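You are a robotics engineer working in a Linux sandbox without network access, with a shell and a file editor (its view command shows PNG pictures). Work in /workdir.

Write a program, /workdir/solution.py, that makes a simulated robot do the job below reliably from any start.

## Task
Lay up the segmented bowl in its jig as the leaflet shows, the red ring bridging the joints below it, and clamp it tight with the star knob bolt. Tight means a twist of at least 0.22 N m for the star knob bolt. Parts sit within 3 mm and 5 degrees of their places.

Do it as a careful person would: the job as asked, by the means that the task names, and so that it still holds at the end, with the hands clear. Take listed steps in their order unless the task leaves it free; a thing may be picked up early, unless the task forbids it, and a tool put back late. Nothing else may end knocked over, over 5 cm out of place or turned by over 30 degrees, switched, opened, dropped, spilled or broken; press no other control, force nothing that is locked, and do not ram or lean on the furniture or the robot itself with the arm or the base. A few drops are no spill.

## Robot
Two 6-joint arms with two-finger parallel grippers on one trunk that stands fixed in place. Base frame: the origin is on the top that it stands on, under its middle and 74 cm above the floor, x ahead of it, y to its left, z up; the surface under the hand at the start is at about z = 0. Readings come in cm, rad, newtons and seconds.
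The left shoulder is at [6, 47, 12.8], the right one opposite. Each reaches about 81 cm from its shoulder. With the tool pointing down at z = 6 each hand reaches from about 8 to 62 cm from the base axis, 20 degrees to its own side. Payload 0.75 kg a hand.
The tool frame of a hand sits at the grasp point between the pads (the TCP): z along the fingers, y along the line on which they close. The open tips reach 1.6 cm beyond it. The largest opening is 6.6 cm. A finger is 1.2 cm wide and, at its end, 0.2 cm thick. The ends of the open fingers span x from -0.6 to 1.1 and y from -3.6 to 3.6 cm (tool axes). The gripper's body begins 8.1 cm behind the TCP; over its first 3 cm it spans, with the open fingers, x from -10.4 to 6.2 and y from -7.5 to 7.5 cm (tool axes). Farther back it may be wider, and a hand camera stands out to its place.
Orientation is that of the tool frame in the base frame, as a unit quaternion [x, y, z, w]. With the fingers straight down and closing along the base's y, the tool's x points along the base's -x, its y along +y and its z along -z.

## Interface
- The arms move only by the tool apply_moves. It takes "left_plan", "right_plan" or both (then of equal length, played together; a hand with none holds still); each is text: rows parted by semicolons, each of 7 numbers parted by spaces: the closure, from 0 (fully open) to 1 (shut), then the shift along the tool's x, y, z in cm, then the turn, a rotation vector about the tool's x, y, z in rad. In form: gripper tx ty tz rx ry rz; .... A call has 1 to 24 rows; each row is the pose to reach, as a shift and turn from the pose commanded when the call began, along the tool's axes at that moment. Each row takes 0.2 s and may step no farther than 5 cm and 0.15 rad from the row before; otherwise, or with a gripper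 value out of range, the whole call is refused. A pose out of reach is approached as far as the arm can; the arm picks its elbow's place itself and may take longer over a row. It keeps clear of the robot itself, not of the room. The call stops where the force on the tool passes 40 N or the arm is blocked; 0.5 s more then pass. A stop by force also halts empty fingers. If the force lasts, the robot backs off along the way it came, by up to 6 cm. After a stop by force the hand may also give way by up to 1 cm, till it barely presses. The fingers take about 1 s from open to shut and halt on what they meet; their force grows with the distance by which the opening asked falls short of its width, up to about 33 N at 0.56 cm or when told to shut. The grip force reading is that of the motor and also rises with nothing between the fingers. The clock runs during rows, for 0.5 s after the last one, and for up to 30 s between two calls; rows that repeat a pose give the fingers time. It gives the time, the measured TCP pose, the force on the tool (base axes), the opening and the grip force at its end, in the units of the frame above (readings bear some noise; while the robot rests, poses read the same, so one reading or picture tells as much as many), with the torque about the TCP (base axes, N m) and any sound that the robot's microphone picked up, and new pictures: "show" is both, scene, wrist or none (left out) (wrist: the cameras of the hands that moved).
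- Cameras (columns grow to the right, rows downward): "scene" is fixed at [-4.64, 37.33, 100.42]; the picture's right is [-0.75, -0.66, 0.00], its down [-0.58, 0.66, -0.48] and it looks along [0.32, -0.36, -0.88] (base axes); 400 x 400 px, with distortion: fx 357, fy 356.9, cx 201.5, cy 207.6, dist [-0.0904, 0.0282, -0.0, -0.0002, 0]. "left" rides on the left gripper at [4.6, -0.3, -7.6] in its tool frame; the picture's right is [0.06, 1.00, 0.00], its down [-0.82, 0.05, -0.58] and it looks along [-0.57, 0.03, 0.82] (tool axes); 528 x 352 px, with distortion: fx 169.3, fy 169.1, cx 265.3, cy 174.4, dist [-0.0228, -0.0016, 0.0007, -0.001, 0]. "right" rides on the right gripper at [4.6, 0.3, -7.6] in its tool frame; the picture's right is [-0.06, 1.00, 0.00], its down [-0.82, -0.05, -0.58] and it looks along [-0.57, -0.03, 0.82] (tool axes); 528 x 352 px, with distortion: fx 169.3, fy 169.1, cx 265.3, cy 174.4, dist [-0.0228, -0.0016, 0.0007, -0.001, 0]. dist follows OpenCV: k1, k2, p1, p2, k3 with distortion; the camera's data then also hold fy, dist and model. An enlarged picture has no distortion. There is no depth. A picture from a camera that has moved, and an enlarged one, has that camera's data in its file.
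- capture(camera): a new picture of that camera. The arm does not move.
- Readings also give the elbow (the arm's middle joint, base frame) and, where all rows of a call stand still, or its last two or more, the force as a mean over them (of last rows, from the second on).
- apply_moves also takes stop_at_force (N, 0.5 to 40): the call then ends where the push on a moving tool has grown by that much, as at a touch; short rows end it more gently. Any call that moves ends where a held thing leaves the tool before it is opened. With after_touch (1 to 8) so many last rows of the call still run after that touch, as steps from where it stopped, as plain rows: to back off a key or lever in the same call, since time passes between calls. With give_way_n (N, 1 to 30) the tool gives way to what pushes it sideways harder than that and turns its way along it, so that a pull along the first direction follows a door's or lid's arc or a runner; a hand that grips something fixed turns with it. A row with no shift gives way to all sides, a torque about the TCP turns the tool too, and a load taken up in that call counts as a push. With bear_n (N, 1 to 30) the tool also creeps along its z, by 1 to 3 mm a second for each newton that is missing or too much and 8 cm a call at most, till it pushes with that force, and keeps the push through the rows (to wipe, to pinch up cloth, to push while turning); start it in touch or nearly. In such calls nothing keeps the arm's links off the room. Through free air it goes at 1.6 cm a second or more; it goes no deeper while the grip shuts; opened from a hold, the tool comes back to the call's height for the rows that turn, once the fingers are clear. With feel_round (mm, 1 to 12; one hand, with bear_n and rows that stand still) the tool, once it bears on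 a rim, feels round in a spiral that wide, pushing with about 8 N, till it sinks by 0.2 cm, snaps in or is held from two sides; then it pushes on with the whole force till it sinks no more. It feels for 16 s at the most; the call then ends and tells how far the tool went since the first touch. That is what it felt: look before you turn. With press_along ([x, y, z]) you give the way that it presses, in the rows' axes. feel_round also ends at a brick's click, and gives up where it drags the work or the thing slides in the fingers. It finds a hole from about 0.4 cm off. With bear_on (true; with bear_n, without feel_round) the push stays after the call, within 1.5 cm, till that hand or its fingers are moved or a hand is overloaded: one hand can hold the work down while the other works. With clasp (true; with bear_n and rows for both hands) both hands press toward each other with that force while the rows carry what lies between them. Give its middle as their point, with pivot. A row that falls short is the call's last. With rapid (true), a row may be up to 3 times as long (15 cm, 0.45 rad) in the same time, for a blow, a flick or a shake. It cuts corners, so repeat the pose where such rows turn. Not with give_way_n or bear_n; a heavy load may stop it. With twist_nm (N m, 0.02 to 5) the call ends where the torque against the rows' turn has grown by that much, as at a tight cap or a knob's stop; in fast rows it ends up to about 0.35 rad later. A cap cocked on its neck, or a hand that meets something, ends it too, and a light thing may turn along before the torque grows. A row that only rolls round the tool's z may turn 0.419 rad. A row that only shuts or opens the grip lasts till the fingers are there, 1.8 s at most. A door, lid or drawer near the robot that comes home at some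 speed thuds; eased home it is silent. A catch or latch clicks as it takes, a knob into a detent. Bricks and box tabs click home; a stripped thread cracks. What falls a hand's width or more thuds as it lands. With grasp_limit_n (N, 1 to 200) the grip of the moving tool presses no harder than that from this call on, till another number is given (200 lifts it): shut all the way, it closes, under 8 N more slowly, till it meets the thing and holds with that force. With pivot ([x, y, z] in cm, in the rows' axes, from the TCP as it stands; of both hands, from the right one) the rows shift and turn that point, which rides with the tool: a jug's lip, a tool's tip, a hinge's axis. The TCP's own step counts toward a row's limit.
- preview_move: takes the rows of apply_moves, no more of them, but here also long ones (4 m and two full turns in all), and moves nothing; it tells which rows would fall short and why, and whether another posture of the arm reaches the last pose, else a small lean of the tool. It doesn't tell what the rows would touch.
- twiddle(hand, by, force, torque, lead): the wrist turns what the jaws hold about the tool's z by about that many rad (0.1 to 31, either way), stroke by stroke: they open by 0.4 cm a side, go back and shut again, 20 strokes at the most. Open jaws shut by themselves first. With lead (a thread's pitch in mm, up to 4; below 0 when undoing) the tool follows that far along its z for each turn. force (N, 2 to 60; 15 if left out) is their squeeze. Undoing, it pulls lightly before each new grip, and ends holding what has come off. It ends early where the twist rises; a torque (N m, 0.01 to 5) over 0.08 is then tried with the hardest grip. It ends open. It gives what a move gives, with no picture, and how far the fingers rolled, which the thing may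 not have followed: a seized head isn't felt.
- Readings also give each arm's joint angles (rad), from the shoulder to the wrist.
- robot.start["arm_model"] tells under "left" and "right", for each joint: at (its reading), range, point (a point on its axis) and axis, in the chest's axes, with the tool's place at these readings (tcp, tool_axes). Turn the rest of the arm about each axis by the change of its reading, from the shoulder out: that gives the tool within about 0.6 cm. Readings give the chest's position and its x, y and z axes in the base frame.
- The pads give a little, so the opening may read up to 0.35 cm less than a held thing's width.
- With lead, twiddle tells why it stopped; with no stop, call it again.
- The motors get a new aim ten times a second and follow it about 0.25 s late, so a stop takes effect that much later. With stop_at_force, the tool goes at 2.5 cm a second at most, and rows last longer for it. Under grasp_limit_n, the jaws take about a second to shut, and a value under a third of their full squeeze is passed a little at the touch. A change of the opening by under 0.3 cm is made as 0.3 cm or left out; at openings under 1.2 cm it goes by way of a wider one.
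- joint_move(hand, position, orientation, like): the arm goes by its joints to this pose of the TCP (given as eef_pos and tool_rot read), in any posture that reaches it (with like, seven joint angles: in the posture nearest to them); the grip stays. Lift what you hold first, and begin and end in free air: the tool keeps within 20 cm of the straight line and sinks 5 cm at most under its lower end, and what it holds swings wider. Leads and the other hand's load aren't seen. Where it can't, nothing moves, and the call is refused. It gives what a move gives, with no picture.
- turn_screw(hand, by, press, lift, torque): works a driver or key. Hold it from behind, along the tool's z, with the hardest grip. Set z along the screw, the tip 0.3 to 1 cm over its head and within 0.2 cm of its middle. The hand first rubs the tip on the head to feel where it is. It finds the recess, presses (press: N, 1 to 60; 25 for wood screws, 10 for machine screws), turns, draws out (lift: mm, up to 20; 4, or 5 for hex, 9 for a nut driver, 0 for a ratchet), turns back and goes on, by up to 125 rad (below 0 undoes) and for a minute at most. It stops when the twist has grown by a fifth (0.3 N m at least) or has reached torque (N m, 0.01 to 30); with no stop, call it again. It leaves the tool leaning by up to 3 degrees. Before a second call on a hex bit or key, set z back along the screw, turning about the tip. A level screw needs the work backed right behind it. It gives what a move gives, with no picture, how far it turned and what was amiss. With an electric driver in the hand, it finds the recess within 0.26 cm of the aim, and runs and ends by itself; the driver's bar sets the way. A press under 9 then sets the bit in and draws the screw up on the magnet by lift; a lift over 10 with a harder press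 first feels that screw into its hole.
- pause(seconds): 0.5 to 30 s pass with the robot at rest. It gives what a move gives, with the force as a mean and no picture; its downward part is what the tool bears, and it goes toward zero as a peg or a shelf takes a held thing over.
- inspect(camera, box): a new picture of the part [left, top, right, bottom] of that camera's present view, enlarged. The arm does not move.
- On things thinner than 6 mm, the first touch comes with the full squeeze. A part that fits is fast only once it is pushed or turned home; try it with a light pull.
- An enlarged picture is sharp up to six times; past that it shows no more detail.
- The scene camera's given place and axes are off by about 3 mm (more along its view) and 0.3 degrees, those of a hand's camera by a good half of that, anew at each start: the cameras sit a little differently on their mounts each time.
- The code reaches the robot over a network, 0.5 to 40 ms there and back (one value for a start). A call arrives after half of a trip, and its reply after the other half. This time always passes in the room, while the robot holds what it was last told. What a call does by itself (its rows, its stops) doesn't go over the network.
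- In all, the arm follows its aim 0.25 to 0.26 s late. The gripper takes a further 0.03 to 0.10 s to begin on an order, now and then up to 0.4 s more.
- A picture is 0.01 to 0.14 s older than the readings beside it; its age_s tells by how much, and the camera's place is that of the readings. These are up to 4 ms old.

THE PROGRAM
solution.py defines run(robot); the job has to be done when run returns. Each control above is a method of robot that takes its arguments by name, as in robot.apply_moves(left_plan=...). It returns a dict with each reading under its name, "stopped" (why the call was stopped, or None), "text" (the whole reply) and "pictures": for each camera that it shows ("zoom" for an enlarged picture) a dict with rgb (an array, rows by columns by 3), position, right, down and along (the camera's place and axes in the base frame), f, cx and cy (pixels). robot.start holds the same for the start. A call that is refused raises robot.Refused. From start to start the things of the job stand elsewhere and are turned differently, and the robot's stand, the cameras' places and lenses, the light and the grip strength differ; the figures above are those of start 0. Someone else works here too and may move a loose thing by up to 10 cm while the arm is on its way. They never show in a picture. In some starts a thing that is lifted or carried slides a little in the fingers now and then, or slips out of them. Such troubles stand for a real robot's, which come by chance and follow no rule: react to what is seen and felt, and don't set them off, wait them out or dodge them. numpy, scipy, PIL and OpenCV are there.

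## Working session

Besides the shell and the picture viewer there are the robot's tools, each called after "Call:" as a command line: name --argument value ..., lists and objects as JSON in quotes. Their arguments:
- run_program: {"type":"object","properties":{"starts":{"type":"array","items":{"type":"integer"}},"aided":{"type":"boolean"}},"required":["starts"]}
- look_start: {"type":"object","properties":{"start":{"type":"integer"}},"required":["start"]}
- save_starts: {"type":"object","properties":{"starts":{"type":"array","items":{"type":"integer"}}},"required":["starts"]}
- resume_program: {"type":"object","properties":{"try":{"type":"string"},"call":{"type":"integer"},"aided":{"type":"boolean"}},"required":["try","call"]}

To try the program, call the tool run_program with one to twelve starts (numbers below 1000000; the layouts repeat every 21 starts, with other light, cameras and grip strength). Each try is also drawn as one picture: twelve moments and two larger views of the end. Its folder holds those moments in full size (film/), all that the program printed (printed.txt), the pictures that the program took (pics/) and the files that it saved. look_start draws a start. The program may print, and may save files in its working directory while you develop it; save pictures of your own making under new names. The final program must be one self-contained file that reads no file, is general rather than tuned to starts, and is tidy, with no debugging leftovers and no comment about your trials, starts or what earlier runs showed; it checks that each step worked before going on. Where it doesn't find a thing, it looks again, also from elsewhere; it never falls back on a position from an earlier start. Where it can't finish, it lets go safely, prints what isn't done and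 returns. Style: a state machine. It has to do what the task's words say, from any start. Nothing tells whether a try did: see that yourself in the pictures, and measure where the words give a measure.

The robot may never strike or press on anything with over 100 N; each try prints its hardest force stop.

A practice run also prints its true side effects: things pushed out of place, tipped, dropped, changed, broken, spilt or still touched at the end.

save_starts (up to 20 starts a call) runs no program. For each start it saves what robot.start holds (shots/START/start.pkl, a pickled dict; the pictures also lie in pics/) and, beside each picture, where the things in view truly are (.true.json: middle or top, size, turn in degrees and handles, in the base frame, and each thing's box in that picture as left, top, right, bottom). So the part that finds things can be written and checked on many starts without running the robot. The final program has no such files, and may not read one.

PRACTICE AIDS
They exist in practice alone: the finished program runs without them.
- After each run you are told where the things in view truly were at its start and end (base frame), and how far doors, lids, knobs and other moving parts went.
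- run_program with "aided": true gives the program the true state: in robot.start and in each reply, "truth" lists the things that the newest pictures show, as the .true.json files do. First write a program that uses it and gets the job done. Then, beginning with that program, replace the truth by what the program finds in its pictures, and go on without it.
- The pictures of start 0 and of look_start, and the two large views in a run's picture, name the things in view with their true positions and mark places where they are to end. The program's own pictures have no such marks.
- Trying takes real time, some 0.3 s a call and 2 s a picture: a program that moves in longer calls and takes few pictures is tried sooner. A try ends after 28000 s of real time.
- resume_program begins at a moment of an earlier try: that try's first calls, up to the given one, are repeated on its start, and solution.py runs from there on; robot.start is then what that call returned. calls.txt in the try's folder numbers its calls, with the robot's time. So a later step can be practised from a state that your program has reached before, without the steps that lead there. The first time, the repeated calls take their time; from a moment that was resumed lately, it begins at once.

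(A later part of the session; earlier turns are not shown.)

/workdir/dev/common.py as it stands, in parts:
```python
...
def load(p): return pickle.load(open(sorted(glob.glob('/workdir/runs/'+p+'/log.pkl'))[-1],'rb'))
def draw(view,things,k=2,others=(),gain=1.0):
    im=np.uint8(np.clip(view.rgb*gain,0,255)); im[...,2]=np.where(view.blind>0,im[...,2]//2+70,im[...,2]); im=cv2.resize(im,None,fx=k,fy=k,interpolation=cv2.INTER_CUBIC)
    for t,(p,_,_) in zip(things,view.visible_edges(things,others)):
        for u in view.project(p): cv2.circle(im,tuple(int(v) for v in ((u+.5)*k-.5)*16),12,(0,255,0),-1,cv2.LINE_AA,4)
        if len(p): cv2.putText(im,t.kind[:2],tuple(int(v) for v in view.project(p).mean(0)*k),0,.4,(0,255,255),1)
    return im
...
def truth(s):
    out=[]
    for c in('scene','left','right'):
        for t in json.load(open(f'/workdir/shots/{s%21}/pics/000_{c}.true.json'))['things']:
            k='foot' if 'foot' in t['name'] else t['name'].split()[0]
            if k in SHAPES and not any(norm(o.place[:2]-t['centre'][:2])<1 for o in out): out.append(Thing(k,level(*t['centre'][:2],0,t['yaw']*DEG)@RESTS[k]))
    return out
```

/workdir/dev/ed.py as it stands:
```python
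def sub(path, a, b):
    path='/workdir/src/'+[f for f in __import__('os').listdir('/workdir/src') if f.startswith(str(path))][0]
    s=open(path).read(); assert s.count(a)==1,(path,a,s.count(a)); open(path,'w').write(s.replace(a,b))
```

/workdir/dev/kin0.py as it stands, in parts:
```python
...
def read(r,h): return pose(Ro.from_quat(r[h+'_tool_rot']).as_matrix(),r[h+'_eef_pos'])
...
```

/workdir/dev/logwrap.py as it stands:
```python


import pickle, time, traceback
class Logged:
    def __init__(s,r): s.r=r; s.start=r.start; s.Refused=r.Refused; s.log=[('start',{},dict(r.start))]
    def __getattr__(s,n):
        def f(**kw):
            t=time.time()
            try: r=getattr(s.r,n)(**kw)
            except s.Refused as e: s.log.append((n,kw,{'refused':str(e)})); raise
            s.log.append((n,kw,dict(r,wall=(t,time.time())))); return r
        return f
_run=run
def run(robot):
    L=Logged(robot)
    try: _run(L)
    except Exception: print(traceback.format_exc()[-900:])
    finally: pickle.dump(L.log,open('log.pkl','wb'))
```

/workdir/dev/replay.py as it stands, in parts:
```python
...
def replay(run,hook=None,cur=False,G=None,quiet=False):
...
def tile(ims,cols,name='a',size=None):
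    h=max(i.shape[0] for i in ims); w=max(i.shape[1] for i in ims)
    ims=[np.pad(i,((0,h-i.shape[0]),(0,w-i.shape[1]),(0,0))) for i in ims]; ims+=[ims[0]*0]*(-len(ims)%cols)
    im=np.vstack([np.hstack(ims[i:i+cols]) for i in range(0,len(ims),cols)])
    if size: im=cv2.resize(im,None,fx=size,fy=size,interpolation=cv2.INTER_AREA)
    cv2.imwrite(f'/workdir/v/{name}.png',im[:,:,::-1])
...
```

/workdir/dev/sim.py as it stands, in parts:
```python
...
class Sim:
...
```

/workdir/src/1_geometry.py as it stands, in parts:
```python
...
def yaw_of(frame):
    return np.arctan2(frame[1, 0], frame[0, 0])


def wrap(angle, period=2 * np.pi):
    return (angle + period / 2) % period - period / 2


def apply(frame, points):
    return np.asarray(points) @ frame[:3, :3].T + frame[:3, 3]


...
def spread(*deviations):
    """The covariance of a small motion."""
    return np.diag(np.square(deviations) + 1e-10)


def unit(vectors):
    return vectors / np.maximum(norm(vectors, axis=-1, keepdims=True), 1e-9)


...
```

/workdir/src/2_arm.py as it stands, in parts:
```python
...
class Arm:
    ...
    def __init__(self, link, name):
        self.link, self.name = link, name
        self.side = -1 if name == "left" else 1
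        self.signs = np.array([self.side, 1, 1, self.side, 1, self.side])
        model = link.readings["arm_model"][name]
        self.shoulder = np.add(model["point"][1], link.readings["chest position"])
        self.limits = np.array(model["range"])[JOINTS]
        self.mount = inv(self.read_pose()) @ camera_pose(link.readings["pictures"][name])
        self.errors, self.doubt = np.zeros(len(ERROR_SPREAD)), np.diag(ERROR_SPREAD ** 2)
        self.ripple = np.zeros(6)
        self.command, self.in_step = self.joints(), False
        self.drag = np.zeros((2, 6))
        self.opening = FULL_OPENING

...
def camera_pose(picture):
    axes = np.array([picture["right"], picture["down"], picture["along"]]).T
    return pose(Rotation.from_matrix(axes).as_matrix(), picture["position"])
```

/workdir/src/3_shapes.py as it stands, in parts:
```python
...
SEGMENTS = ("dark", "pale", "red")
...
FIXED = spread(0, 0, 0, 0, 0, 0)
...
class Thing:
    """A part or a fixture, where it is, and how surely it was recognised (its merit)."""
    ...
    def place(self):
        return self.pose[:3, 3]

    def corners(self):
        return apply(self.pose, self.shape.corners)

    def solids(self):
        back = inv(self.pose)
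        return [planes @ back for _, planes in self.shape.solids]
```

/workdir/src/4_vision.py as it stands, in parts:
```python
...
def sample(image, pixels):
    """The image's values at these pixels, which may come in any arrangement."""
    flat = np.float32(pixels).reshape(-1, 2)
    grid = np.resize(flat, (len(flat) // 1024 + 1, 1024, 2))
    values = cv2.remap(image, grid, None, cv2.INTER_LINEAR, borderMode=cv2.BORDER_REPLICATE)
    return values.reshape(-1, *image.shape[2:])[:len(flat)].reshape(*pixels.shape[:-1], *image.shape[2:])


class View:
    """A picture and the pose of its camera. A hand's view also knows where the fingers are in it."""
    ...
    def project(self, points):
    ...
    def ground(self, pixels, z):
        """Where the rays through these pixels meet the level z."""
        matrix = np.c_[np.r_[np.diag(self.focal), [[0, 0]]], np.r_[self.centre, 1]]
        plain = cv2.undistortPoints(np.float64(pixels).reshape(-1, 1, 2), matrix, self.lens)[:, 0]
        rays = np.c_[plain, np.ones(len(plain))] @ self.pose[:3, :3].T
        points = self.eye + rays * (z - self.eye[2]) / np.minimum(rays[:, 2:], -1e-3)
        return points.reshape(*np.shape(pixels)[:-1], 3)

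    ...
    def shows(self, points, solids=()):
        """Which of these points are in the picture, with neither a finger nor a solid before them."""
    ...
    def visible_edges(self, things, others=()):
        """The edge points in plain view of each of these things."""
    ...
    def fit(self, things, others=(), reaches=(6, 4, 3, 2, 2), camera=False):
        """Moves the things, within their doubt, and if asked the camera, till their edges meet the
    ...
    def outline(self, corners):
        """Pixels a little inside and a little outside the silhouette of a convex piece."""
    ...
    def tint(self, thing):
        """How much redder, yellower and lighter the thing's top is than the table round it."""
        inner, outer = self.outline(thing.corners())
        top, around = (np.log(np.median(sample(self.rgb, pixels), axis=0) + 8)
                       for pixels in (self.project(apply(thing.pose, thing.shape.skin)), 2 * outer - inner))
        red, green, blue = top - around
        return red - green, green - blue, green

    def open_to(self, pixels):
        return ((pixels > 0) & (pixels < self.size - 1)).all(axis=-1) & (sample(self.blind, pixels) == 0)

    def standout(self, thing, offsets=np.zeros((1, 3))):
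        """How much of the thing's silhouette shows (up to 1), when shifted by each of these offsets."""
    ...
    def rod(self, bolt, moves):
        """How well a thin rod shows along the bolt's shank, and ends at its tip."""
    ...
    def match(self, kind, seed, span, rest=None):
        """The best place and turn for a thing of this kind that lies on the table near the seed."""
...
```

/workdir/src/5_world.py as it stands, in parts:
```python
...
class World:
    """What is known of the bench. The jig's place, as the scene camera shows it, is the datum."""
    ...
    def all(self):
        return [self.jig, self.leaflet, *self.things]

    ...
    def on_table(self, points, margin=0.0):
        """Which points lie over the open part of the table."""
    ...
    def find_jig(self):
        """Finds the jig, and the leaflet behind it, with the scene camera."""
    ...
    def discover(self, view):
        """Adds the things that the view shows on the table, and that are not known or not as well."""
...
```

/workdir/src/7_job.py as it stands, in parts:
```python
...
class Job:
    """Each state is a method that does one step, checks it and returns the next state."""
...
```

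```bash
cd /workdir/dev; python - <<'E'
from replay import *
import json
fs=sorted(glob.glob('../runs/019_start7/pics/*.png'))
fs=[f for f in fs if int(f.split('/')[-1].split('_')[0])>=41][:20]
ims=[]
for f in fs:
    im=cv2.imread(f)[:,:,::-1]; im=np.uint8(255*(im/255)**.75); j=json.load(open(f[:-3]+'json')); cv2.putText(im,f.split('/')[-1][:9]+' '+str(np.round(j.get('position',j.get('pos',[0]))).tolist()),(3,20),0,.7,(255,255,0),2); ims.append(im)
tile(ims,4,size=.68)
E
awk '{print $4}' ../runs/019_start7/calls.txt | uniq -c | awk '$1>1' | head; awk '{if($4==p && $4=="apply_moves")print $1,$2; p=$4}' ../runs/019_start7/calls.txt | tr '\n' ';'
```

```text
      9 inspect
      2 apply_moves
      2 apply_moves
      2 apply_moves
      7 apply_moves
      6 apply_moves
      2 apply_moves
      5 apply_moves
     10 apply_moves
      2 apply_moves
23 40.9;31 59.0;50 89.0;6645 15943.0;6646 15944.3;6647 15945.4;6648 15946.9;6649 15952.3;6650 15953.2;6653 15956.3;6654 15957.6;6655 15959.1;6656 15960.0;6657 15961.8;6660 15969.0;6663 15972.5;6664 15973.4;6665 15975.1;6666 15977.5;6669 15980.5;6670 15981.8;6671 15983.1;6672 15984.5;6673 15985.8;6674 15987.1;6675 15988.7;6676 15989.6;6677 15991.3;6680 16000.5;
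```

View /workdir/v/a.png

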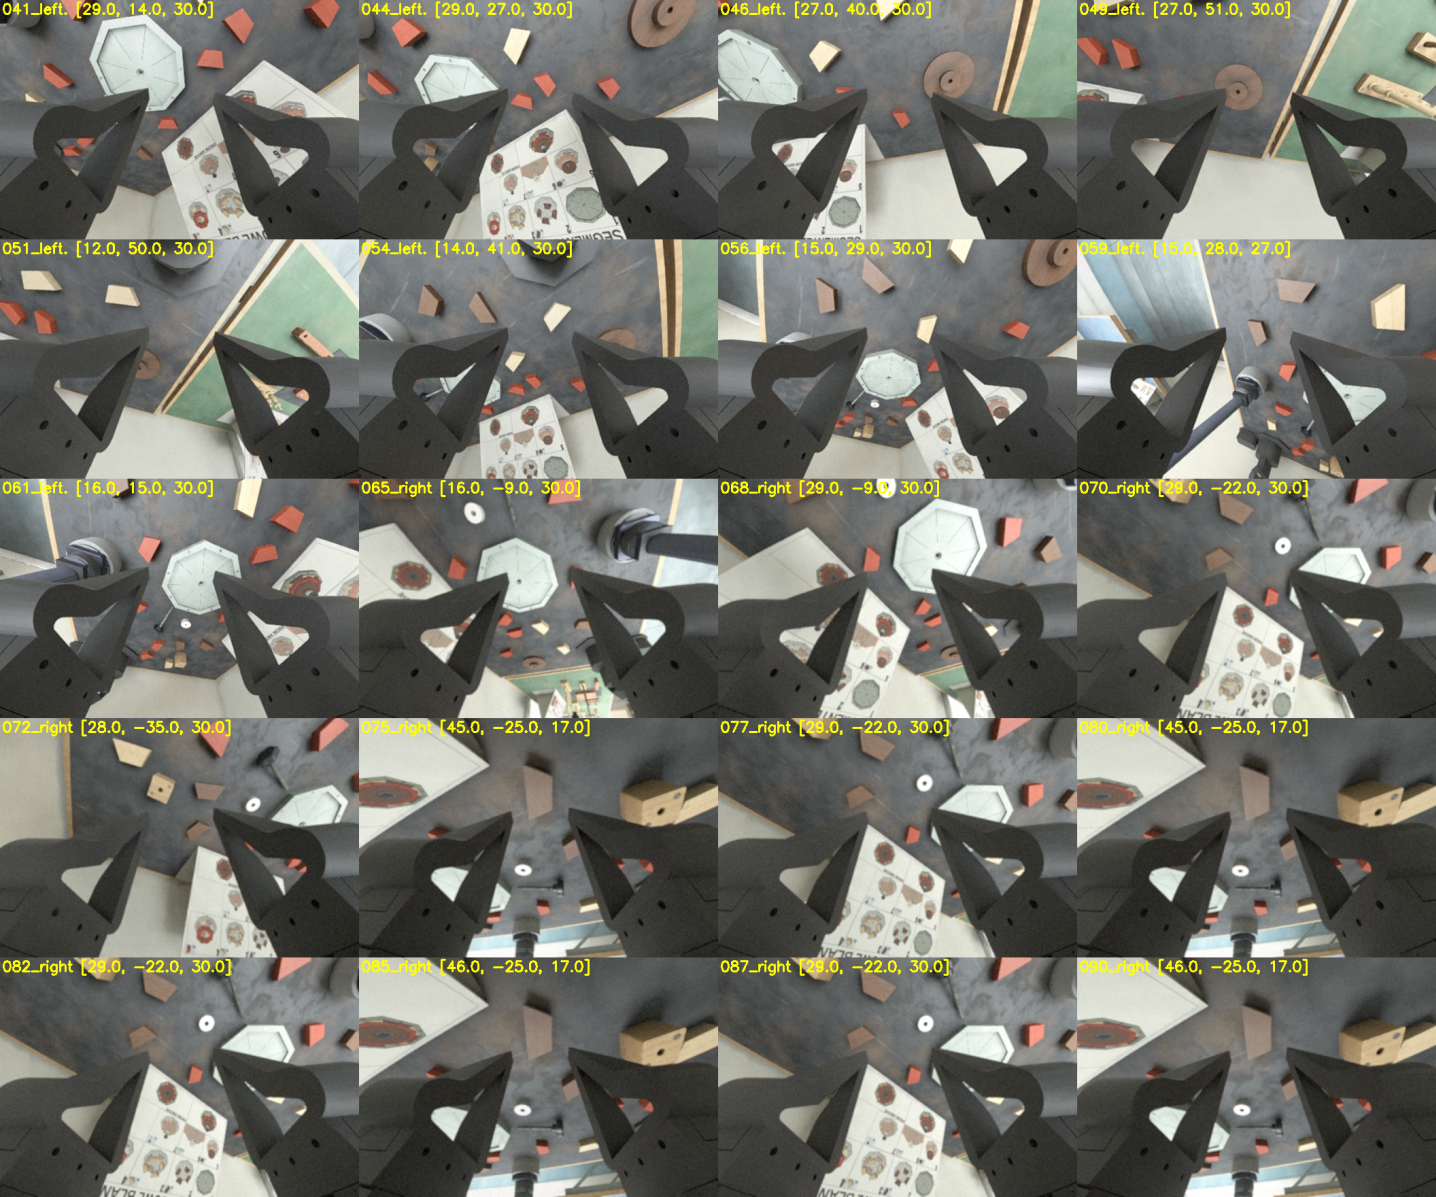

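```bash
cd /workdir/dev; cat ../runs/019_start7/pics/075_right.json; cat > t32.py <<'E'
from common import *
def pic(f):
    j=json.load(open(f+'.json')); j['rgb']=cv2.imread(f+'.png')[:,:,::-1]; 
    if 'fx' in j: j['f']=j['fx']
    return j
ims=[]
for n,px in (('075',(265,75)),('080',(260,75)),('085',(265,75)),('077',(210,82))):
    v=View(pic(f'../runs/019_start7/pics/{n}_right')); seed=v.ground(np.array(px),2)
    m,t=v.match('dark',seed,2.5); t.doubt=spread(.4,.4,.5,.05,.05,.08); s=v.fit([t]); print(n,round(m,2),s,v.standout(t),np.array(v.tint(t)),t.place)
    i,o=sample(v.warmth,v.outline(t.corners())); print((i-o).round(2))
    ims+=[draw(v,[t],3,gain=1.5)[50:450,550:1050],np.dstack([cv2.resize(np.uint8(np.clip(128+400*(v.warmth-np.median(v.warmth)),0,255)),None,fx=3,fy=3)[50:450,550:1050]]*3)]
tile(ims,4,size=.7)
E
python t32.py
```

```text
{"position": [45.42, -25.31, 17.06], "right": [-0.4505, -0.8927, -0.0108], "down": [-0.7265, 0.3596, 0.5856], "along": [-0.5189, 0.2716, -0.8105], "f": 169.3, "cx": 265.3, "cy": 174.4, "fy": 169.1, "dist": [-0.0228, -0.0016, 0.0007, -0.001, 0], "model": "radial", "age_s": 0.093}075 0.5 [np.float64(0.9787234042553192)] [0.51] [0.1  0.03 0.31] [ 41.68 -23.15   0.92]
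[ 0.2   0.2   0.21  0.21  0.19  0.18  0.2   0.18  0.16  0.17  0.13  0.11  0.08  0.14  0.14  0.14  0.17  0.16  0.15  0.16  0.13  0.11  0.09  0.06  0.06  0.03  0.04  0.07  0.09  0.11  0.09  0.14  0.02
 -0.07 -0.09 -0.12 -0.15 -0.05  0.06  0.21]
080 0.48 [np.float64(1.0)] [0.53] [0.11 0.04 0.3 ] [ 41.66 -23.17   0.85]
[ 0.21  0.22  0.23  0.19  0.18  0.18  0.2   0.18  0.16  0.17  0.14  0.09  0.1   0.13  0.14  0.12  0.14  0.15  0.15  0.13  0.11  0.1   0.09  0.08  0.04  0.05  0.03  0.07  0.08  0.1   0.14  0.19  0.06
 -0.04 -0.13 -0.06 -0.12 -0.07  0.12  0.22]
085 0.51 [np.float64(0.7443396132043069)] [0.42] [0.11 0.04 0.29] [ 42.07 -23.32   0.7 ]
[ 0.2   0.23  0.21  0.21  0.21  0.17  0.18  0.17  0.18  0.04  0.02  0.02 -0.01  0.    0.01 -0.01  0.16  0.18  0.15  0.13  0.12  0.07  0.09  0.05  0.03  0.03  0.07  0.07  0.1   0.13  0.05 -0.   -0.05
 -0.02 -0.04  0.09  0.12 -0.08 -0.02  0.09]
077 0.35 [np.float64(0.5238097388719396)] [0.38] [0.19 0.16 0.07] [ 38.52 -22.7    0.93]
[-0.    0.03  0.19  0.26  0.21  0.19  0.19  0.2   0.19  0.07  0.   -0.    0.01 -0.02 -0.04 -0.03 -0.05  0.24  0.27  0.33  0.36  0.35  0.33  0.31  0.3   0.06  0.02  0.04  0.02  0.02  0.02  0.03 -0.01
  0.01  0.05  0.03 -0.01 -0.01 -0.01 -0.01]
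```

View /workdir/v/a.png

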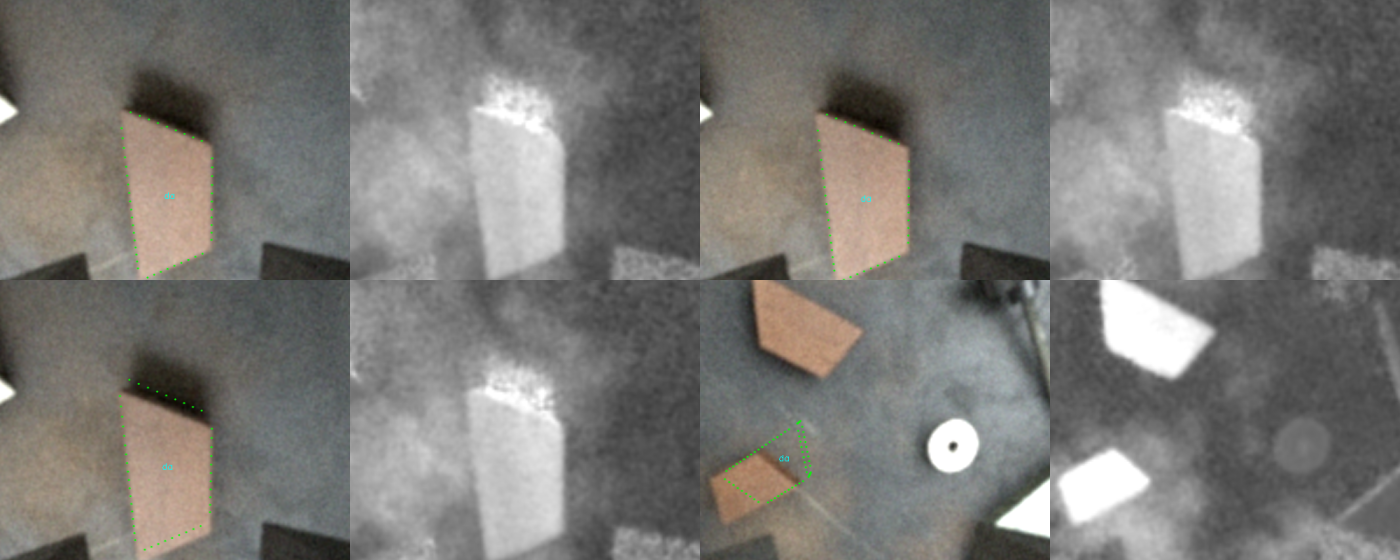

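Call:
save_starts --starts '[21,22,23,24,25,26,27,28,29,30,31,32,33,34,35,36,37,38,39,40]'

```text
shots/21: start.pkl, pics/000_scene.true.json, pics/000_right.true.json, pics/000_left.true.json
shots/22: start.pkl, pics/000_scene.true.json, pics/000_right.true.json, pics/000_left.true.json
shots/23: start.pkl, pics/000_scene.true.json, pics/000_right.true.json, pics/000_left.true.json
shots/24: start.pkl, pics/000_scene.true.json, pics/000_right.true.json, pics/000_left.true.json
shots/25: start.pkl, pics/000_scene.true.json, pics/000_right.true.json, pics/000_left.true.json
shots/26: start.pkl, pics/000_scene.true.json, pics/000_right.true.json, pics/000_left.true.json
shots/27: start.pkl, pics/000_scene.true.json, pics/000_right.true.json, pics/000_left.true.json
shots/28: start.pkl, pics/000_scene.true.json, pics/000_right.true.json, pics/000_left.true.json
shots/29: start.pkl, pics/000_scene.true.json, pics/000_right.true.json, pics/000_left.true.json
shots/30: start.pkl, pics/000_scene.true.json, pics/000_right.true.json, pics/000_left.true.json
shots/31: start.pkl, pics/000_scene.true.json, pics/000_right.true.json, pics/000_left.true.json
shots/32: start.pkl, pics/000_scene.true.json, pics/000_right.true.json, pics/000_left.true.json
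shots/33: start.pkl, pics/000_scene.true.json, pics/000_right.true.json, pics/000_left.true.json
shots/34: start.pkl, pics/000_scene.true.json, pics/000_right.true.json, pics/000_left.true.json
shots/35: start.pkl, pics/000_scene.true.json, pics/000_right.true.json, pics/000_left.true.json
shots/36: start.pkl, pics/000_scene.true.json, pics/000_right.true.json, pics/000_left.true.json
shots/37: start.pkl, pics/000_scene.true.json, pics/000_right.true.json, pics/000_left.true.json
shots/38: start.pkl, pics/000_scene.true.json, pics/000_right.true.json, pics/000_left.true.json
shots/39: start.pkl, pics/000_scene.true.json, pics/000_right.true.json, pics/000_left.true.json
shots/40: start.pkl, pics/000_scene.true.json, pics/000_right.true.json, pics/000_left.true.json
```

```bash
cd /workdir; cat dev/t22.py dev/sim.py; python - <<'E'
import sys; sys.path.insert(0,'dev')
from ed import sub
s=open('dev/logwrap.py').read()
s=s.replace("class Logged:","class Watchdog(BaseException): pass\nT0=time.time()\nclass Logged:").replace("            t=time.time()\n","            t=time.time()\n            if t-T0>2100 or len(s.log)>1100: raise Watchdog('watchdog')\n").replace("except Exception:","except (Exception,Watchdog):")
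open('dev/logwrap.py','w').write(s)
E
cat dev/logwrap.py
```

```text
from common import *
import common
def survey(s,run='011'):
    L=load(f'{run}_start{s}'); R=Fake(L); link=Link(R); A={h:Arm(link,h) for h in('left','right')}; W=World(link); N=[]
    it=iter([r for n,k,r in L if n in('capture','inspect')][:2]); link.call=lambda n,**k: next(it)
    v0=W.find_jig(); views={}; t0=time.time(); after=None; ap=W.appraise
    def appraise(v,t): ok=ap(v,t); N.append((i,t,ok,v)); return ok
    W.appraise=appraise
    for i,(n,k,r) in enumerate(L[1:],1):
        if 'left_eef_pos' in r: link.readings=r
        if n not in('capture','inspect'): continue
        link.call=lambda n,**k: r; h=k['camera']
        if h=='scene':
            if n=='capture': continue
            v=View(r['pictures']['zoom'])
        elif n=='inspect': continue
        else:
            if after is None: after=(dict(W.missing()),round(time.time()-t0,1))
            v=W.look(A[h])
        W.discover(v); views[i]=v
    tr=truth(s); bad=[]
    for t in W.things:
        o=min(tr,key=lambda o:norm(o.place[:2]-t.place[:2]))
        if t.kind in SEGMENTS and (o.kind!=t.kind or norm(o.place-t.place)>2.2 or abs(wrap(yaw_of(o.pose)-yaw_of(t.pose)))>.1): bad.append((t.kind,t.place[:2].round().tolist(),round(float(t.merit),2)))
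    print(s,after,round(time.time()-t0,1),dict(W.missing()),len(W.things),'bad',bad,'low',[(t.kind,round(float(t.merit),2)) for t in W.things if t.merit<.85])
    return W,N,views
if __name__=='__main__':
  for s in(2,3,4,6,8,12): W,N,V=survey(s)
# kinematic stand-in that only returns start pictures: catches plain bugs before a real run
from common import *
class Sim:
    Refused=KeyError
    def __init__(s,n):
        s.start=pickle.load(open(f'/workdir/shots/{n}/start.pkl','rb')); s.r=dict(s.start); l=Link(s); s.a={h:Arm(l,h) for h in('left','right')}; s.cmd={h:a.chain(a.joints())[0] for h,a in s.a.items()}; s.log=[]; s.rows=0
    def put(s,h,T):
        a=s.a[h]; q=a.solve(T); q0=a.joints() if not hasattr(a,'q') else a.q; lo=q-a.lead(q,np.ones(6)); hi=q-a.lead(q,-np.ones(6)); a.q=q=np.clip(q0,lo,hi); s.cmd[h]=T; T=a.chain(q)[0]
        s.r[h+'_eef_pos']=T[:3,3]; s.r[h+'_tool_rot']=Rotation.from_matrix(T[:3,:3]).as_quat(); s.r[h+'_joint angles']=np.insert(q*a.signs,2,0)
    def apply_moves(s,**k):
        for h in s.a:
            if h+'_plan' in k:
                C=s.cmd[h]; rows=k[h+'_plan'].split(';'); assert len(rows)<=24; s.rows+=len(rows)
                for r in rows:
                    v=np.array(r.split(),float); T=C@pose(rot(v[4:]),v[1:4]); d=difference(T,s.cmd[h]); assert norm(d[:3])<5 and norm(d[3:])<.15,d; s.put(h,T); s.r[h+'_grip_width']=6.6*(1-v[0])
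        return dict(s.r,pictures={})
    def joint_move(s,hand,position,orientation,like): s.put(hand,pose(Rotation.from_quat(orientation).as_matrix(),position)); return dict(s.r)
    def capture(s,camera): return {'pictures':s.start['pictures']}
    def inspect(s,camera,box): return {'pictures':{'zoom':s.start['pictures'][camera]}}


import pickle, time, traceback
class Watchdog(BaseException): pass
T0=time.time()
class Logged:
    def __init__(s,r): s.r=r; s.start=r.start; s.Refused=r.Refused; s.log=[('start',{},dict(r.start))]
    def __getattr__(s,n):
        def f(**kw):
            t=time.time()
            if t-T0>2100 or len(s.log)>1100: raise Watchdog('watchdog')
            try: r=getattr(s.r,n)(**kw)
            except s.Refused as e: s.log.append((n,kw,{'refused':str(e)})); raise
            s.log.append((n,kw,dict(r,wall=(t,time.time())))); return r
        return f
_run=run
def run(robot):
    L=Logged(robot)
    try: _run(L)
    except (Exception,Watchdog): print(traceback.format_exc()[-900:])
    finally: pickle.dump(L.log,open('log.pkl','wb'))
```

```bash
cd /workdir/dev; cat > t33.py <<'E'
# detection on start pictures: camera fitted on the true things, then discover from scratch
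from common import *
from sim import Sim
import os
def cases():
    if os.path.exists('cases.pkl'): return pickle.load(open('cases.pkl','rb'))
    out=[]
    def pic(f):
        j=json.load(open(f+'.json')); j['rgb']=cv2.imread(f+'.png')[:,:,::-1]; return j
    for s in [*range(20),*range(21,41)]:
        R=Sim(s); J=Job(R); W=J.world
        if W.find_jig() is None: print(s,'no jig'); continue
        tr=truth(s)
        for t in tr: t.doubt=FIXED
        pics=[(a,R.start['pictures'][a.name],f'{s}{a.name[0]}') for a in J.arms]
        if s==7: pics+=[(J.arms['right' in f],pic(f[:-4]),'19/'+f.split('/')[-1][:5]) for f in sorted(glob.glob('../runs/019_start7/pics/0[1-8]*t.png'))]
        for a,p,name in pics:
            v=View(p,a); 
            if name.startswith('19/'): v.pose=camera_pose(p); v.doubt=spread(.8,.8,.8,.04,.04,.04)
            sup=v.fit([W.jig,*tr],[W.leaflet],camera=True); sup=[x for x in sup if x]
            if len(sup)>2 and np.median(sup)>.6: out.append((name,s,p,v.pose,v.blind,a.mount,W.jig.pose,W.leaflet.pose))
    pickle.dump(out,open('cases.pkl','wb')); return out
def view(c):
    name,s,p,ps,blind,mount,jig,leaf=c
    v=View(p); v.pose=ps; v.blind=blind; v.opening=6.6; v.arm=type('A',(),dict(mount=mount))
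    W=World(None); W.jig=Thing('jig',jig,FIXED); W.leaflet=Thing('leaflet',leaf,FIXED); return v,W
if __name__=='__main__':
  C=cases(); n=Counter(); t0=time.time(); lows=[]
  for c in C:
    v,W=view(c); tr=truth(c[1]); W.discover(v); out=[]
    for o in tr:
        if v.shows(o.corners()+(o.corners()-o.place)*.25,W.jig.solids()+W.leaflet.solids()).all() and norm(o.place-v.eye)<42:
            hit=[t for t in W.things if t.kind==o.kind and norm(t.place-o.place)<1 and (o.kind=='foot' or abs(wrap(yaw_of(t.pose)-yaw_of(o.pose)))<.15)]
            n[o.kind]+=1; n[o.kind+' hit']+=bool(hit)
            if not hit: out.append(('miss',o.kind,round(float(v.standout(o)[0]),2),np.round(v.tint(o),2).tolist()))
    for t in W.things:
        if t.kind in SEGMENTS and not any(o.kind==t.kind and norm(t.place-o.place)<1 and abs(wrap(yaw_of(t.pose)-yaw_of(o.pose)))<.15 for o in tr) and not (t.kind=='red' and sum(o.kind=='red' for o in tr)<8 and min(norm(t.place-o.place) for o in tr)>4): out.append(('FALSE',t.kind,t.place[:2].round().tolist(),round(float(t.merit),2))); n['false']+=1
    if out: print(c[0],out)
  print(len(C),dict(n),round(time.time()-t0))
E
time python t33.py
```

```text
6 no jig
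37 no jig
38 no jig
40 no jig
3l [('FALSE', 'red', [42.0, -19.0], 0.79)]
3r [('FALSE', 'pale', [41.0, -49.0], 0.8), ('FALSE', 'dark', [29.0, 11.0], 0.98), ('FALSE', 'red', [40.0, 11.0], 0.73)]
4r [('FALSE', 'pale', [40.0, -7.0], 0.74)]
5l [('FALSE', 'red', [43.0, 1.0], 0.81), ('FALSE', 'red', [45.0, 14.0], 0.74)]
5r [('FALSE', 'red', [45.0, 0.0], 0.73)]
7l [('miss', 'pale', 0.79, [0.05000000074505806, 0.14000000059604645, 0.8999999761581421])]
7r [('miss', 'pale', 0.18, [0.09000000357627869, 0.18000000715255737, 0.9599999785423279])]
19/019_l [('FALSE', 'red', [40.0, -6.0], 0.8)]
19/054_l [('FALSE', 'dark', [35.0, 51.0], 0.78)]
19/056_l [('FALSE', 'red', [36.0, 14.0], 0.79)]
19/085_r [('miss', 'pale', 0.12, [0.09000000357627869, 0.1599999964237213, 0.8299999833106995]), ('miss', 'dark', 0.55, [0.10999999940395355, 0.03999999910593033, 0.33000001311302185]), ('FALSE', 'red', [10.0, 7.0], 0.95)]
9r [('miss', 'dark', 0.61, [0.28999999165534973, 0.20000000298023224, 0.1899999976158142])]
12r [('miss', 'pale', 0.54, [0.05999999865889549, 0.12999999523162842, 0.8600000143051147])]
14l [('FALSE', 'red', [47.0, 4.0], 0.91)]
15r [('FALSE', 'red', [47.0, 11.0], 0.91)]
19l [('FALSE', 'red', [50.0, 26.0], 0.97)]
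23l [('FALSE', 'red', [43.0, 2.0], 0.86)]
24r [('FALSE', 'pale', [41.0, -49.0], 0.76)]
25r [('FALSE', 'dark', [40.0, -41.0], 0.78)]
27r [('FALSE', 'red', [47.0, -15.0], 0.87)]
28r [('FALSE', 'red', [37.0, 16.0], 0.87)]
33r [('miss', 'pale', 0.6, [0.05999999865889549, 0.07999999821186066, 0.8299999833106995]), ('FALSE', 'red', [31.0, -44.0], 0.79)]
34r [('FALSE', 'red', [38.0, -26.0], 0.75), ('FALSE', 'red', [29.0, -45.0], 0.97)]
39l [('FALSE', 'red', [45.0, -3.0], 0.82)]
64 {'dark': 44, 'dark hit': 42, 'red': 92, 'red hit': 92, 'pale': 47, 'pale hit': 42, 'false': 24} 140
real	3m30.782s
user	3m43.111s
sys	0m1.566s
```

```bash
cd /workdir; python - <<'E'
import sys; sys.path.insert(0,'dev')
from ed import sub
sub(4,'''            knob = self.contrast(thing.corners()[:32], moves, self.light, -0.15)
            return np.minimum(self.rod(thing, moves), knob + 0.15)
        channel, step = (self.light, 0.3) if thing.kind in ("jig", "spacer", "pale") else (self.warmth, 0.15)
        return self.contrast(thing.corners(), moves, channel, step)

    def contrast(self, corners, moves, channel, step):
        pixels = self.outline(corners)[:, None] + moves
        inner, outer = sample(channel, pixels)
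        return (np.tanh((inner - outer) / step) * self.open_to(pixels[1])).mean(axis=1)
''','''            return np.minimum(self.rod(thing, moves), self.contrast(thing.corners()[:32], moves, "bolt") + 0.15)
        return self.contrast(thing.corners(), moves, thing.kind)

    def contrast(self, corners, moves, kind):
        """How far the inside of a silhouette differs from the outside in the way that this kind does."""
        pixels = self.outline(corners)[:, None] + moves
        warmer, lighter = np.moveaxis(np.subtract(*sample(self.tone, pixels)), -1, 0)
        if kind == "bolt":
            merit = -lighter / 0.15
        elif kind in ("jig", "spacer", "pale"):
            merit = lighter / 0.3 + warmer.clip(0) / 0.2 * (kind == "pale")
        else:
            merit = warmer / 0.15 + lighter.clip(0, 0.3) / 0.35
        return (np.tanh(merit) * self.open_to(pixels[1])).mean(axis=1)
''')
sub(4,'''smooth.mean(axis=2)
''','''smooth.mean(axis=2)
        self.tone = np.dstack([self.warmth, self.light])
''')
sub(5,"redder > 0.08 else","redder > 0.05 else")
sub(5,"np.uint8((warmer > 0.18) | (lighter > 0.5))","np.uint8(warmer + 0.4 * lighter.clip(0) > 0.2)")
sub(5,"there = (view.support.get(thing) or 0) > 0.6 and view.standout(thing)[0] > 0.65","support, standout = view.support.get(thing) or 0, view.standout(thing)[0]\n        there = support > 0.6 and support + standout / 2 > 1")
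E
cd dev; (OMP_NUM_THREADS=1 python t33.py > t33.out 2>&1 &) ; OMP_NUM_THREADS=1 python t22.py; python t32.py | grep -v '^ *\[\|^ '
```

```text
2 ({'spacer': 1}, 10.3) 19.4 {} 20 bad [] low []
3 ({'dark': 1, 'pale': 1, 'red': 1, 'block': 1}, 6.8) 16.7 {} 20 bad [] low [('bolt', 0.82), ('dark', 0.77), ('block', 0.82)]
4 ({'dark': 1, 'pale': 2, 'red': 2, 'foot': 1}, 21.0) 40.0 {} 20 bad [] low [('bolt', 0.79), ('dark', 0.8)]
6 ({'dark': 2, 'pale': 2}, 14.2) 28.8 {} 20 bad [] low []
8 ({'red': 1, 'spacer': 1, 'bolt': 1, 'block': 1}, 20.9) 46.0 {} 20 bad [] low [('spacer', 0.73), ('red', 0.81), ('bolt', 0.7)]
12 ({'dark': 2, 'red': 1, 'foot': 1}, 20.7) 39.1 {'foot': 1} 19 bad [] low [('bolt', 0.68)]
075 0.6 [np.float64(0.9787234042553192)] [0.8] [0.1  0.03 0.31] [ 41.68 -23.15   0.92]
080 0.6 [np.float64(1.0)] [0.82] [0.11 0.04 0.3 ] [ 41.66 -23.17   0.85]
085 0.6 [np.float64(0.7443396132043069)] [0.54] [0.11 0.04 0.29] [ 42.07 -23.32   0.7 ]
077 0.41 [np.float64(0.47033577220076056)] [0.44] [0.17 0.12 0.07] [ 38.65 -22.76   0.97]
```

```bash
cd /workdir/dev; cat t33.out | tail -22; cat > t34.py <<'E'
from replay import *
G={}; S={}
def hook(J,n,i0):
    if n=='check' and J.move.slot:
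        v=J.views[-1]; t=J.move.thing; L=[x for x in J.world.things if x.slot]
        ve=v.visible_edges(L,[J.world.jig])
        print(J.R.i,t.kind,round(v.support.get(t) or -1,2),' '.join(f'{x.kind[0]}{v.support.get(x) or -1:.2f}/{len(e[0])}' for x,e in zip(L,ve) if x is not t and (v.support.get(x) or 1)<.75))
        S[J.R.i]=dict(pic=J.R.L[v.i][2]['pictures'][v.arm.name],pose=v.pose,blind=v.blind,mount=v.arm.mount,opening=v.opening,things=[(x.kind,x.pose,bool(x.slot)) for x in J.world.things],jig=J.world.jig.pose,leaf=J.world.leaflet.pose)
replay('015_start0',hook,G=G,quiet=True); pickle.dump(S,open('checks.pkl','wb'))
E
python t34.py
```

```text
4r [('FALSE', 'dark', [36.0, -41.0], 0.74)]
5l [('FALSE', 'red', [43.0, 1.0], 0.82), ('FALSE', 'red', [46.0, 14.0], 0.79)]
5r [('FALSE', 'red', [45.0, 1.0], 0.8)]
19/019_l [('FALSE', 'red', [40.0, -6.0], 0.82)]
19/051_l [('FALSE', 'dark', [36.0, 51.0], 0.73), ('FALSE', 'dark', [41.0, 50.0], 0.72)]
19/054_l [('FALSE', 'dark', [35.0, 51.0], 0.82)]
19/056_l [('FALSE', 'red', [36.0, 14.0], 0.84)]
19/085_r [('miss', 'pale', 0.65, [0.09000000357627869, 0.1599999964237213, 0.8299999833106995]), ('FALSE', 'red', [11.0, 7.0], 0.94), ('FALSE', 'pale', [6.0, -23.0], 0.83)]
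9l [('FALSE', 'red', [46.0, 12.0], 0.92)]
9r [('miss', 'dark', 0.62, [0.28999999165534973, 0.20000000298023224, 0.1899999976158142])]
14l [('FALSE', 'red', [47.0, 4.0], 0.89)]
15r [('FALSE', 'red', [47.0, 11.0], 0.91)]
19l [('FALSE', 'red', [50.0, 26.0], 0.97)]
23l [('FALSE', 'red', [43.0, 2.0], 0.86)]
24r [('FALSE', 'pale', [42.0, -46.0], 0.84)]
25r [('FALSE', 'dark', [40.0, -41.0], 0.8)]
27r [('FALSE', 'red', [47.0, -15.0], 0.87)]
28r [('FALSE', 'red', [37.0, 16.0], 0.88)]
33r [('FALSE', 'red', [45.0, -13.0], 0.86), ('FALSE', 'red', [31.0, -44.0], 0.82)]
34r [('FALSE', 'red', [38.0, -26.0], 0.75), ('FALSE', 'red', [29.0, -45.0], 0.97)]
39l [('FALSE', 'red', [45.0, -3.0], 0.83)]
64 {'dark': 44, 'dark hit': 43, 'red': 92, 'red hit': 92, 'false': 30, 'pale': 47, 'pale hit': 46} 177
54 dark 1.0 
73 dark 0.98 
92 dark 0.98 
110 dark 0.98 
129 pale 1.0 
147 pale 1.0 
163 pale 1.0 
183 pale 0.89 p0.68/25
203 pale 1.0 
236 red 0.99 
252 red 1.0 d0.75/65
268 red 1.0 d0.74/63 p0.60/43
283 red 0.95 p0.44/42
299 red 1.0 p0.40/10
315 red 1.0 r0.71/23
344 red 0.98 d0.61/18 p0.72/11
360 red 0.98 d0.45/30
380 foot 0.95 r0.72/19
400 foot 0.95 
420 spacer 0.97 r0.74/15 p0.73/15
```

```bash
cd /workdir; cp -r src /workdir/dev/src_v1; cat > dev/t35.py <<'E'
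from common import *
S=pickle.load(open('checks.pkl','rb'))
def mk(d):
    v=View(d['pic']); v.pose=d['pose']; v.blind=d['blind']; v.opening=d['opening']; v.arm=type('A',(),dict(mount=d['mount']))
    W=World(None); W.jig=Thing('jig',d['jig'],FIXED); W.leaflet=Thing('leaflet',d['leaf'],FIXED); W.things=[Thing(k,p,FIXED) for k,p,s in d['things']]; return v,W
if __name__=='__main__':
  from collections import defaultdict
  from t33 import cases,view
  D=defaultdict(list)
  def take(v,W,things):
    g=v.ground(np.dstack(np.meshgrid(*map(np.arange,v.size))),0); table=W.on_table(g)&(v.blind==0)&(norm(g-v.eye,axis=-1)<50)&(norm(g-W.jig.place,axis=-1)>13)
    if table.sum()<1500: return
    lg=np.log(cv2.GaussianBlur(v.rgb,(0,0),.8)+8); lg=lg-np.median(lg[table],axis=0); f=np.dstack([lg[...,0]-lg[...,1],lg[...,1]-lg[...,2],lg[...,1]]); sol=[s for t in W.all() for s in t.solids()]
    D['table']+=list(f[table][::400])
    for t in [W.jig,*things]:
        if norm(t.place-v.eye)>40 or t.kind=='bolt': continue
        p=apply(t.pose,t.shape.skin); ok=v.shows(p+Z*.05,sol)
        if ok.sum()>5: D[t.kind].append(np.median(sample(f,v.project(p[ok])),0))
        if t.kind in SEGMENTS:
            c=t.corners(); p=np.array([(c[i]+c[(i+1)%4]+c[i+4]+c[(i+1)%4+4])/4 for i in range(4)]); p=p+(p-t.place)*.04; ok=v.shows(p,sol)&v.shows(p-Z*.6,sol)&((unit(p-t.place)*unit(v.eye-p)).sum(1)>.35)
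            D[t.kind+' side']+=list(sample(f,v.project(p[ok]))) if ok.any() else []
  for d in S.values(): v,W=mk(d); take(v,W,W.things)
  for c in cases(): v,W=view(c); W.things=truth(c[1]); take(v,W,W.things)
  for k,x in sorted(D.items()): x=np.array(x); x=np.c_[x,x[:,0]+x[:,1]]; print(f'{k:10s}',len(x),*np.percentile(x,[3,50,97],axis=0).T)
E
cd dev; python t35.py
```

```text
dark       97 [0.17 0.25 0.29] [0.09 0.19 0.26] [-0.26  0.12  0.5 ] [0.26 0.45 0.55]
dark side  62 [0.01 0.26 0.4 ] [0.02 0.23 0.3 ] [-1.23 -0.54 -0.07] [0.05 0.49 0.74]
foot       4 [0.23 0.26 0.26] [0.16 0.19 0.21] [-0.01  0.12  0.13] [0.38 0.45 0.47]
jig        54 [-0.09 -0.05  0.03] [-0.02  0.03  0.07] [0.45 0.78 0.98] [-0.09 -0.02  0.07]
pale       98 [0.01 0.1  0.15] [0.06 0.22 0.27] [0.63 0.9  1.12] [0.08 0.32 0.4 ]
pale side  62 [0.09 0.13 0.25] [0.19 0.26 0.3 ] [-0.35  0.19  0.62] [0.28 0.38 0.55]
red        171 [0.45 0.72 0.81] [0.05 0.21 0.3 ] [-0.28  0.09  0.53] [0.5  0.93 1.1 ]
red side   109 [0.05 0.73 0.84] [0.03 0.25 0.38] [-1.19 -0.55 -0.21] [0.12 0.98 1.22]
spacer     2 [0.03 0.03 0.03] [0.01 0.02 0.03] [1.11 1.13 1.15] [0.04 0.05 0.07]
table      11156 [-0.06 -0.02  0.58] [-0.06 -0.01  0.24] [-0.55 -0.    0.63] [-0.12 -0.03  0.73]
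```

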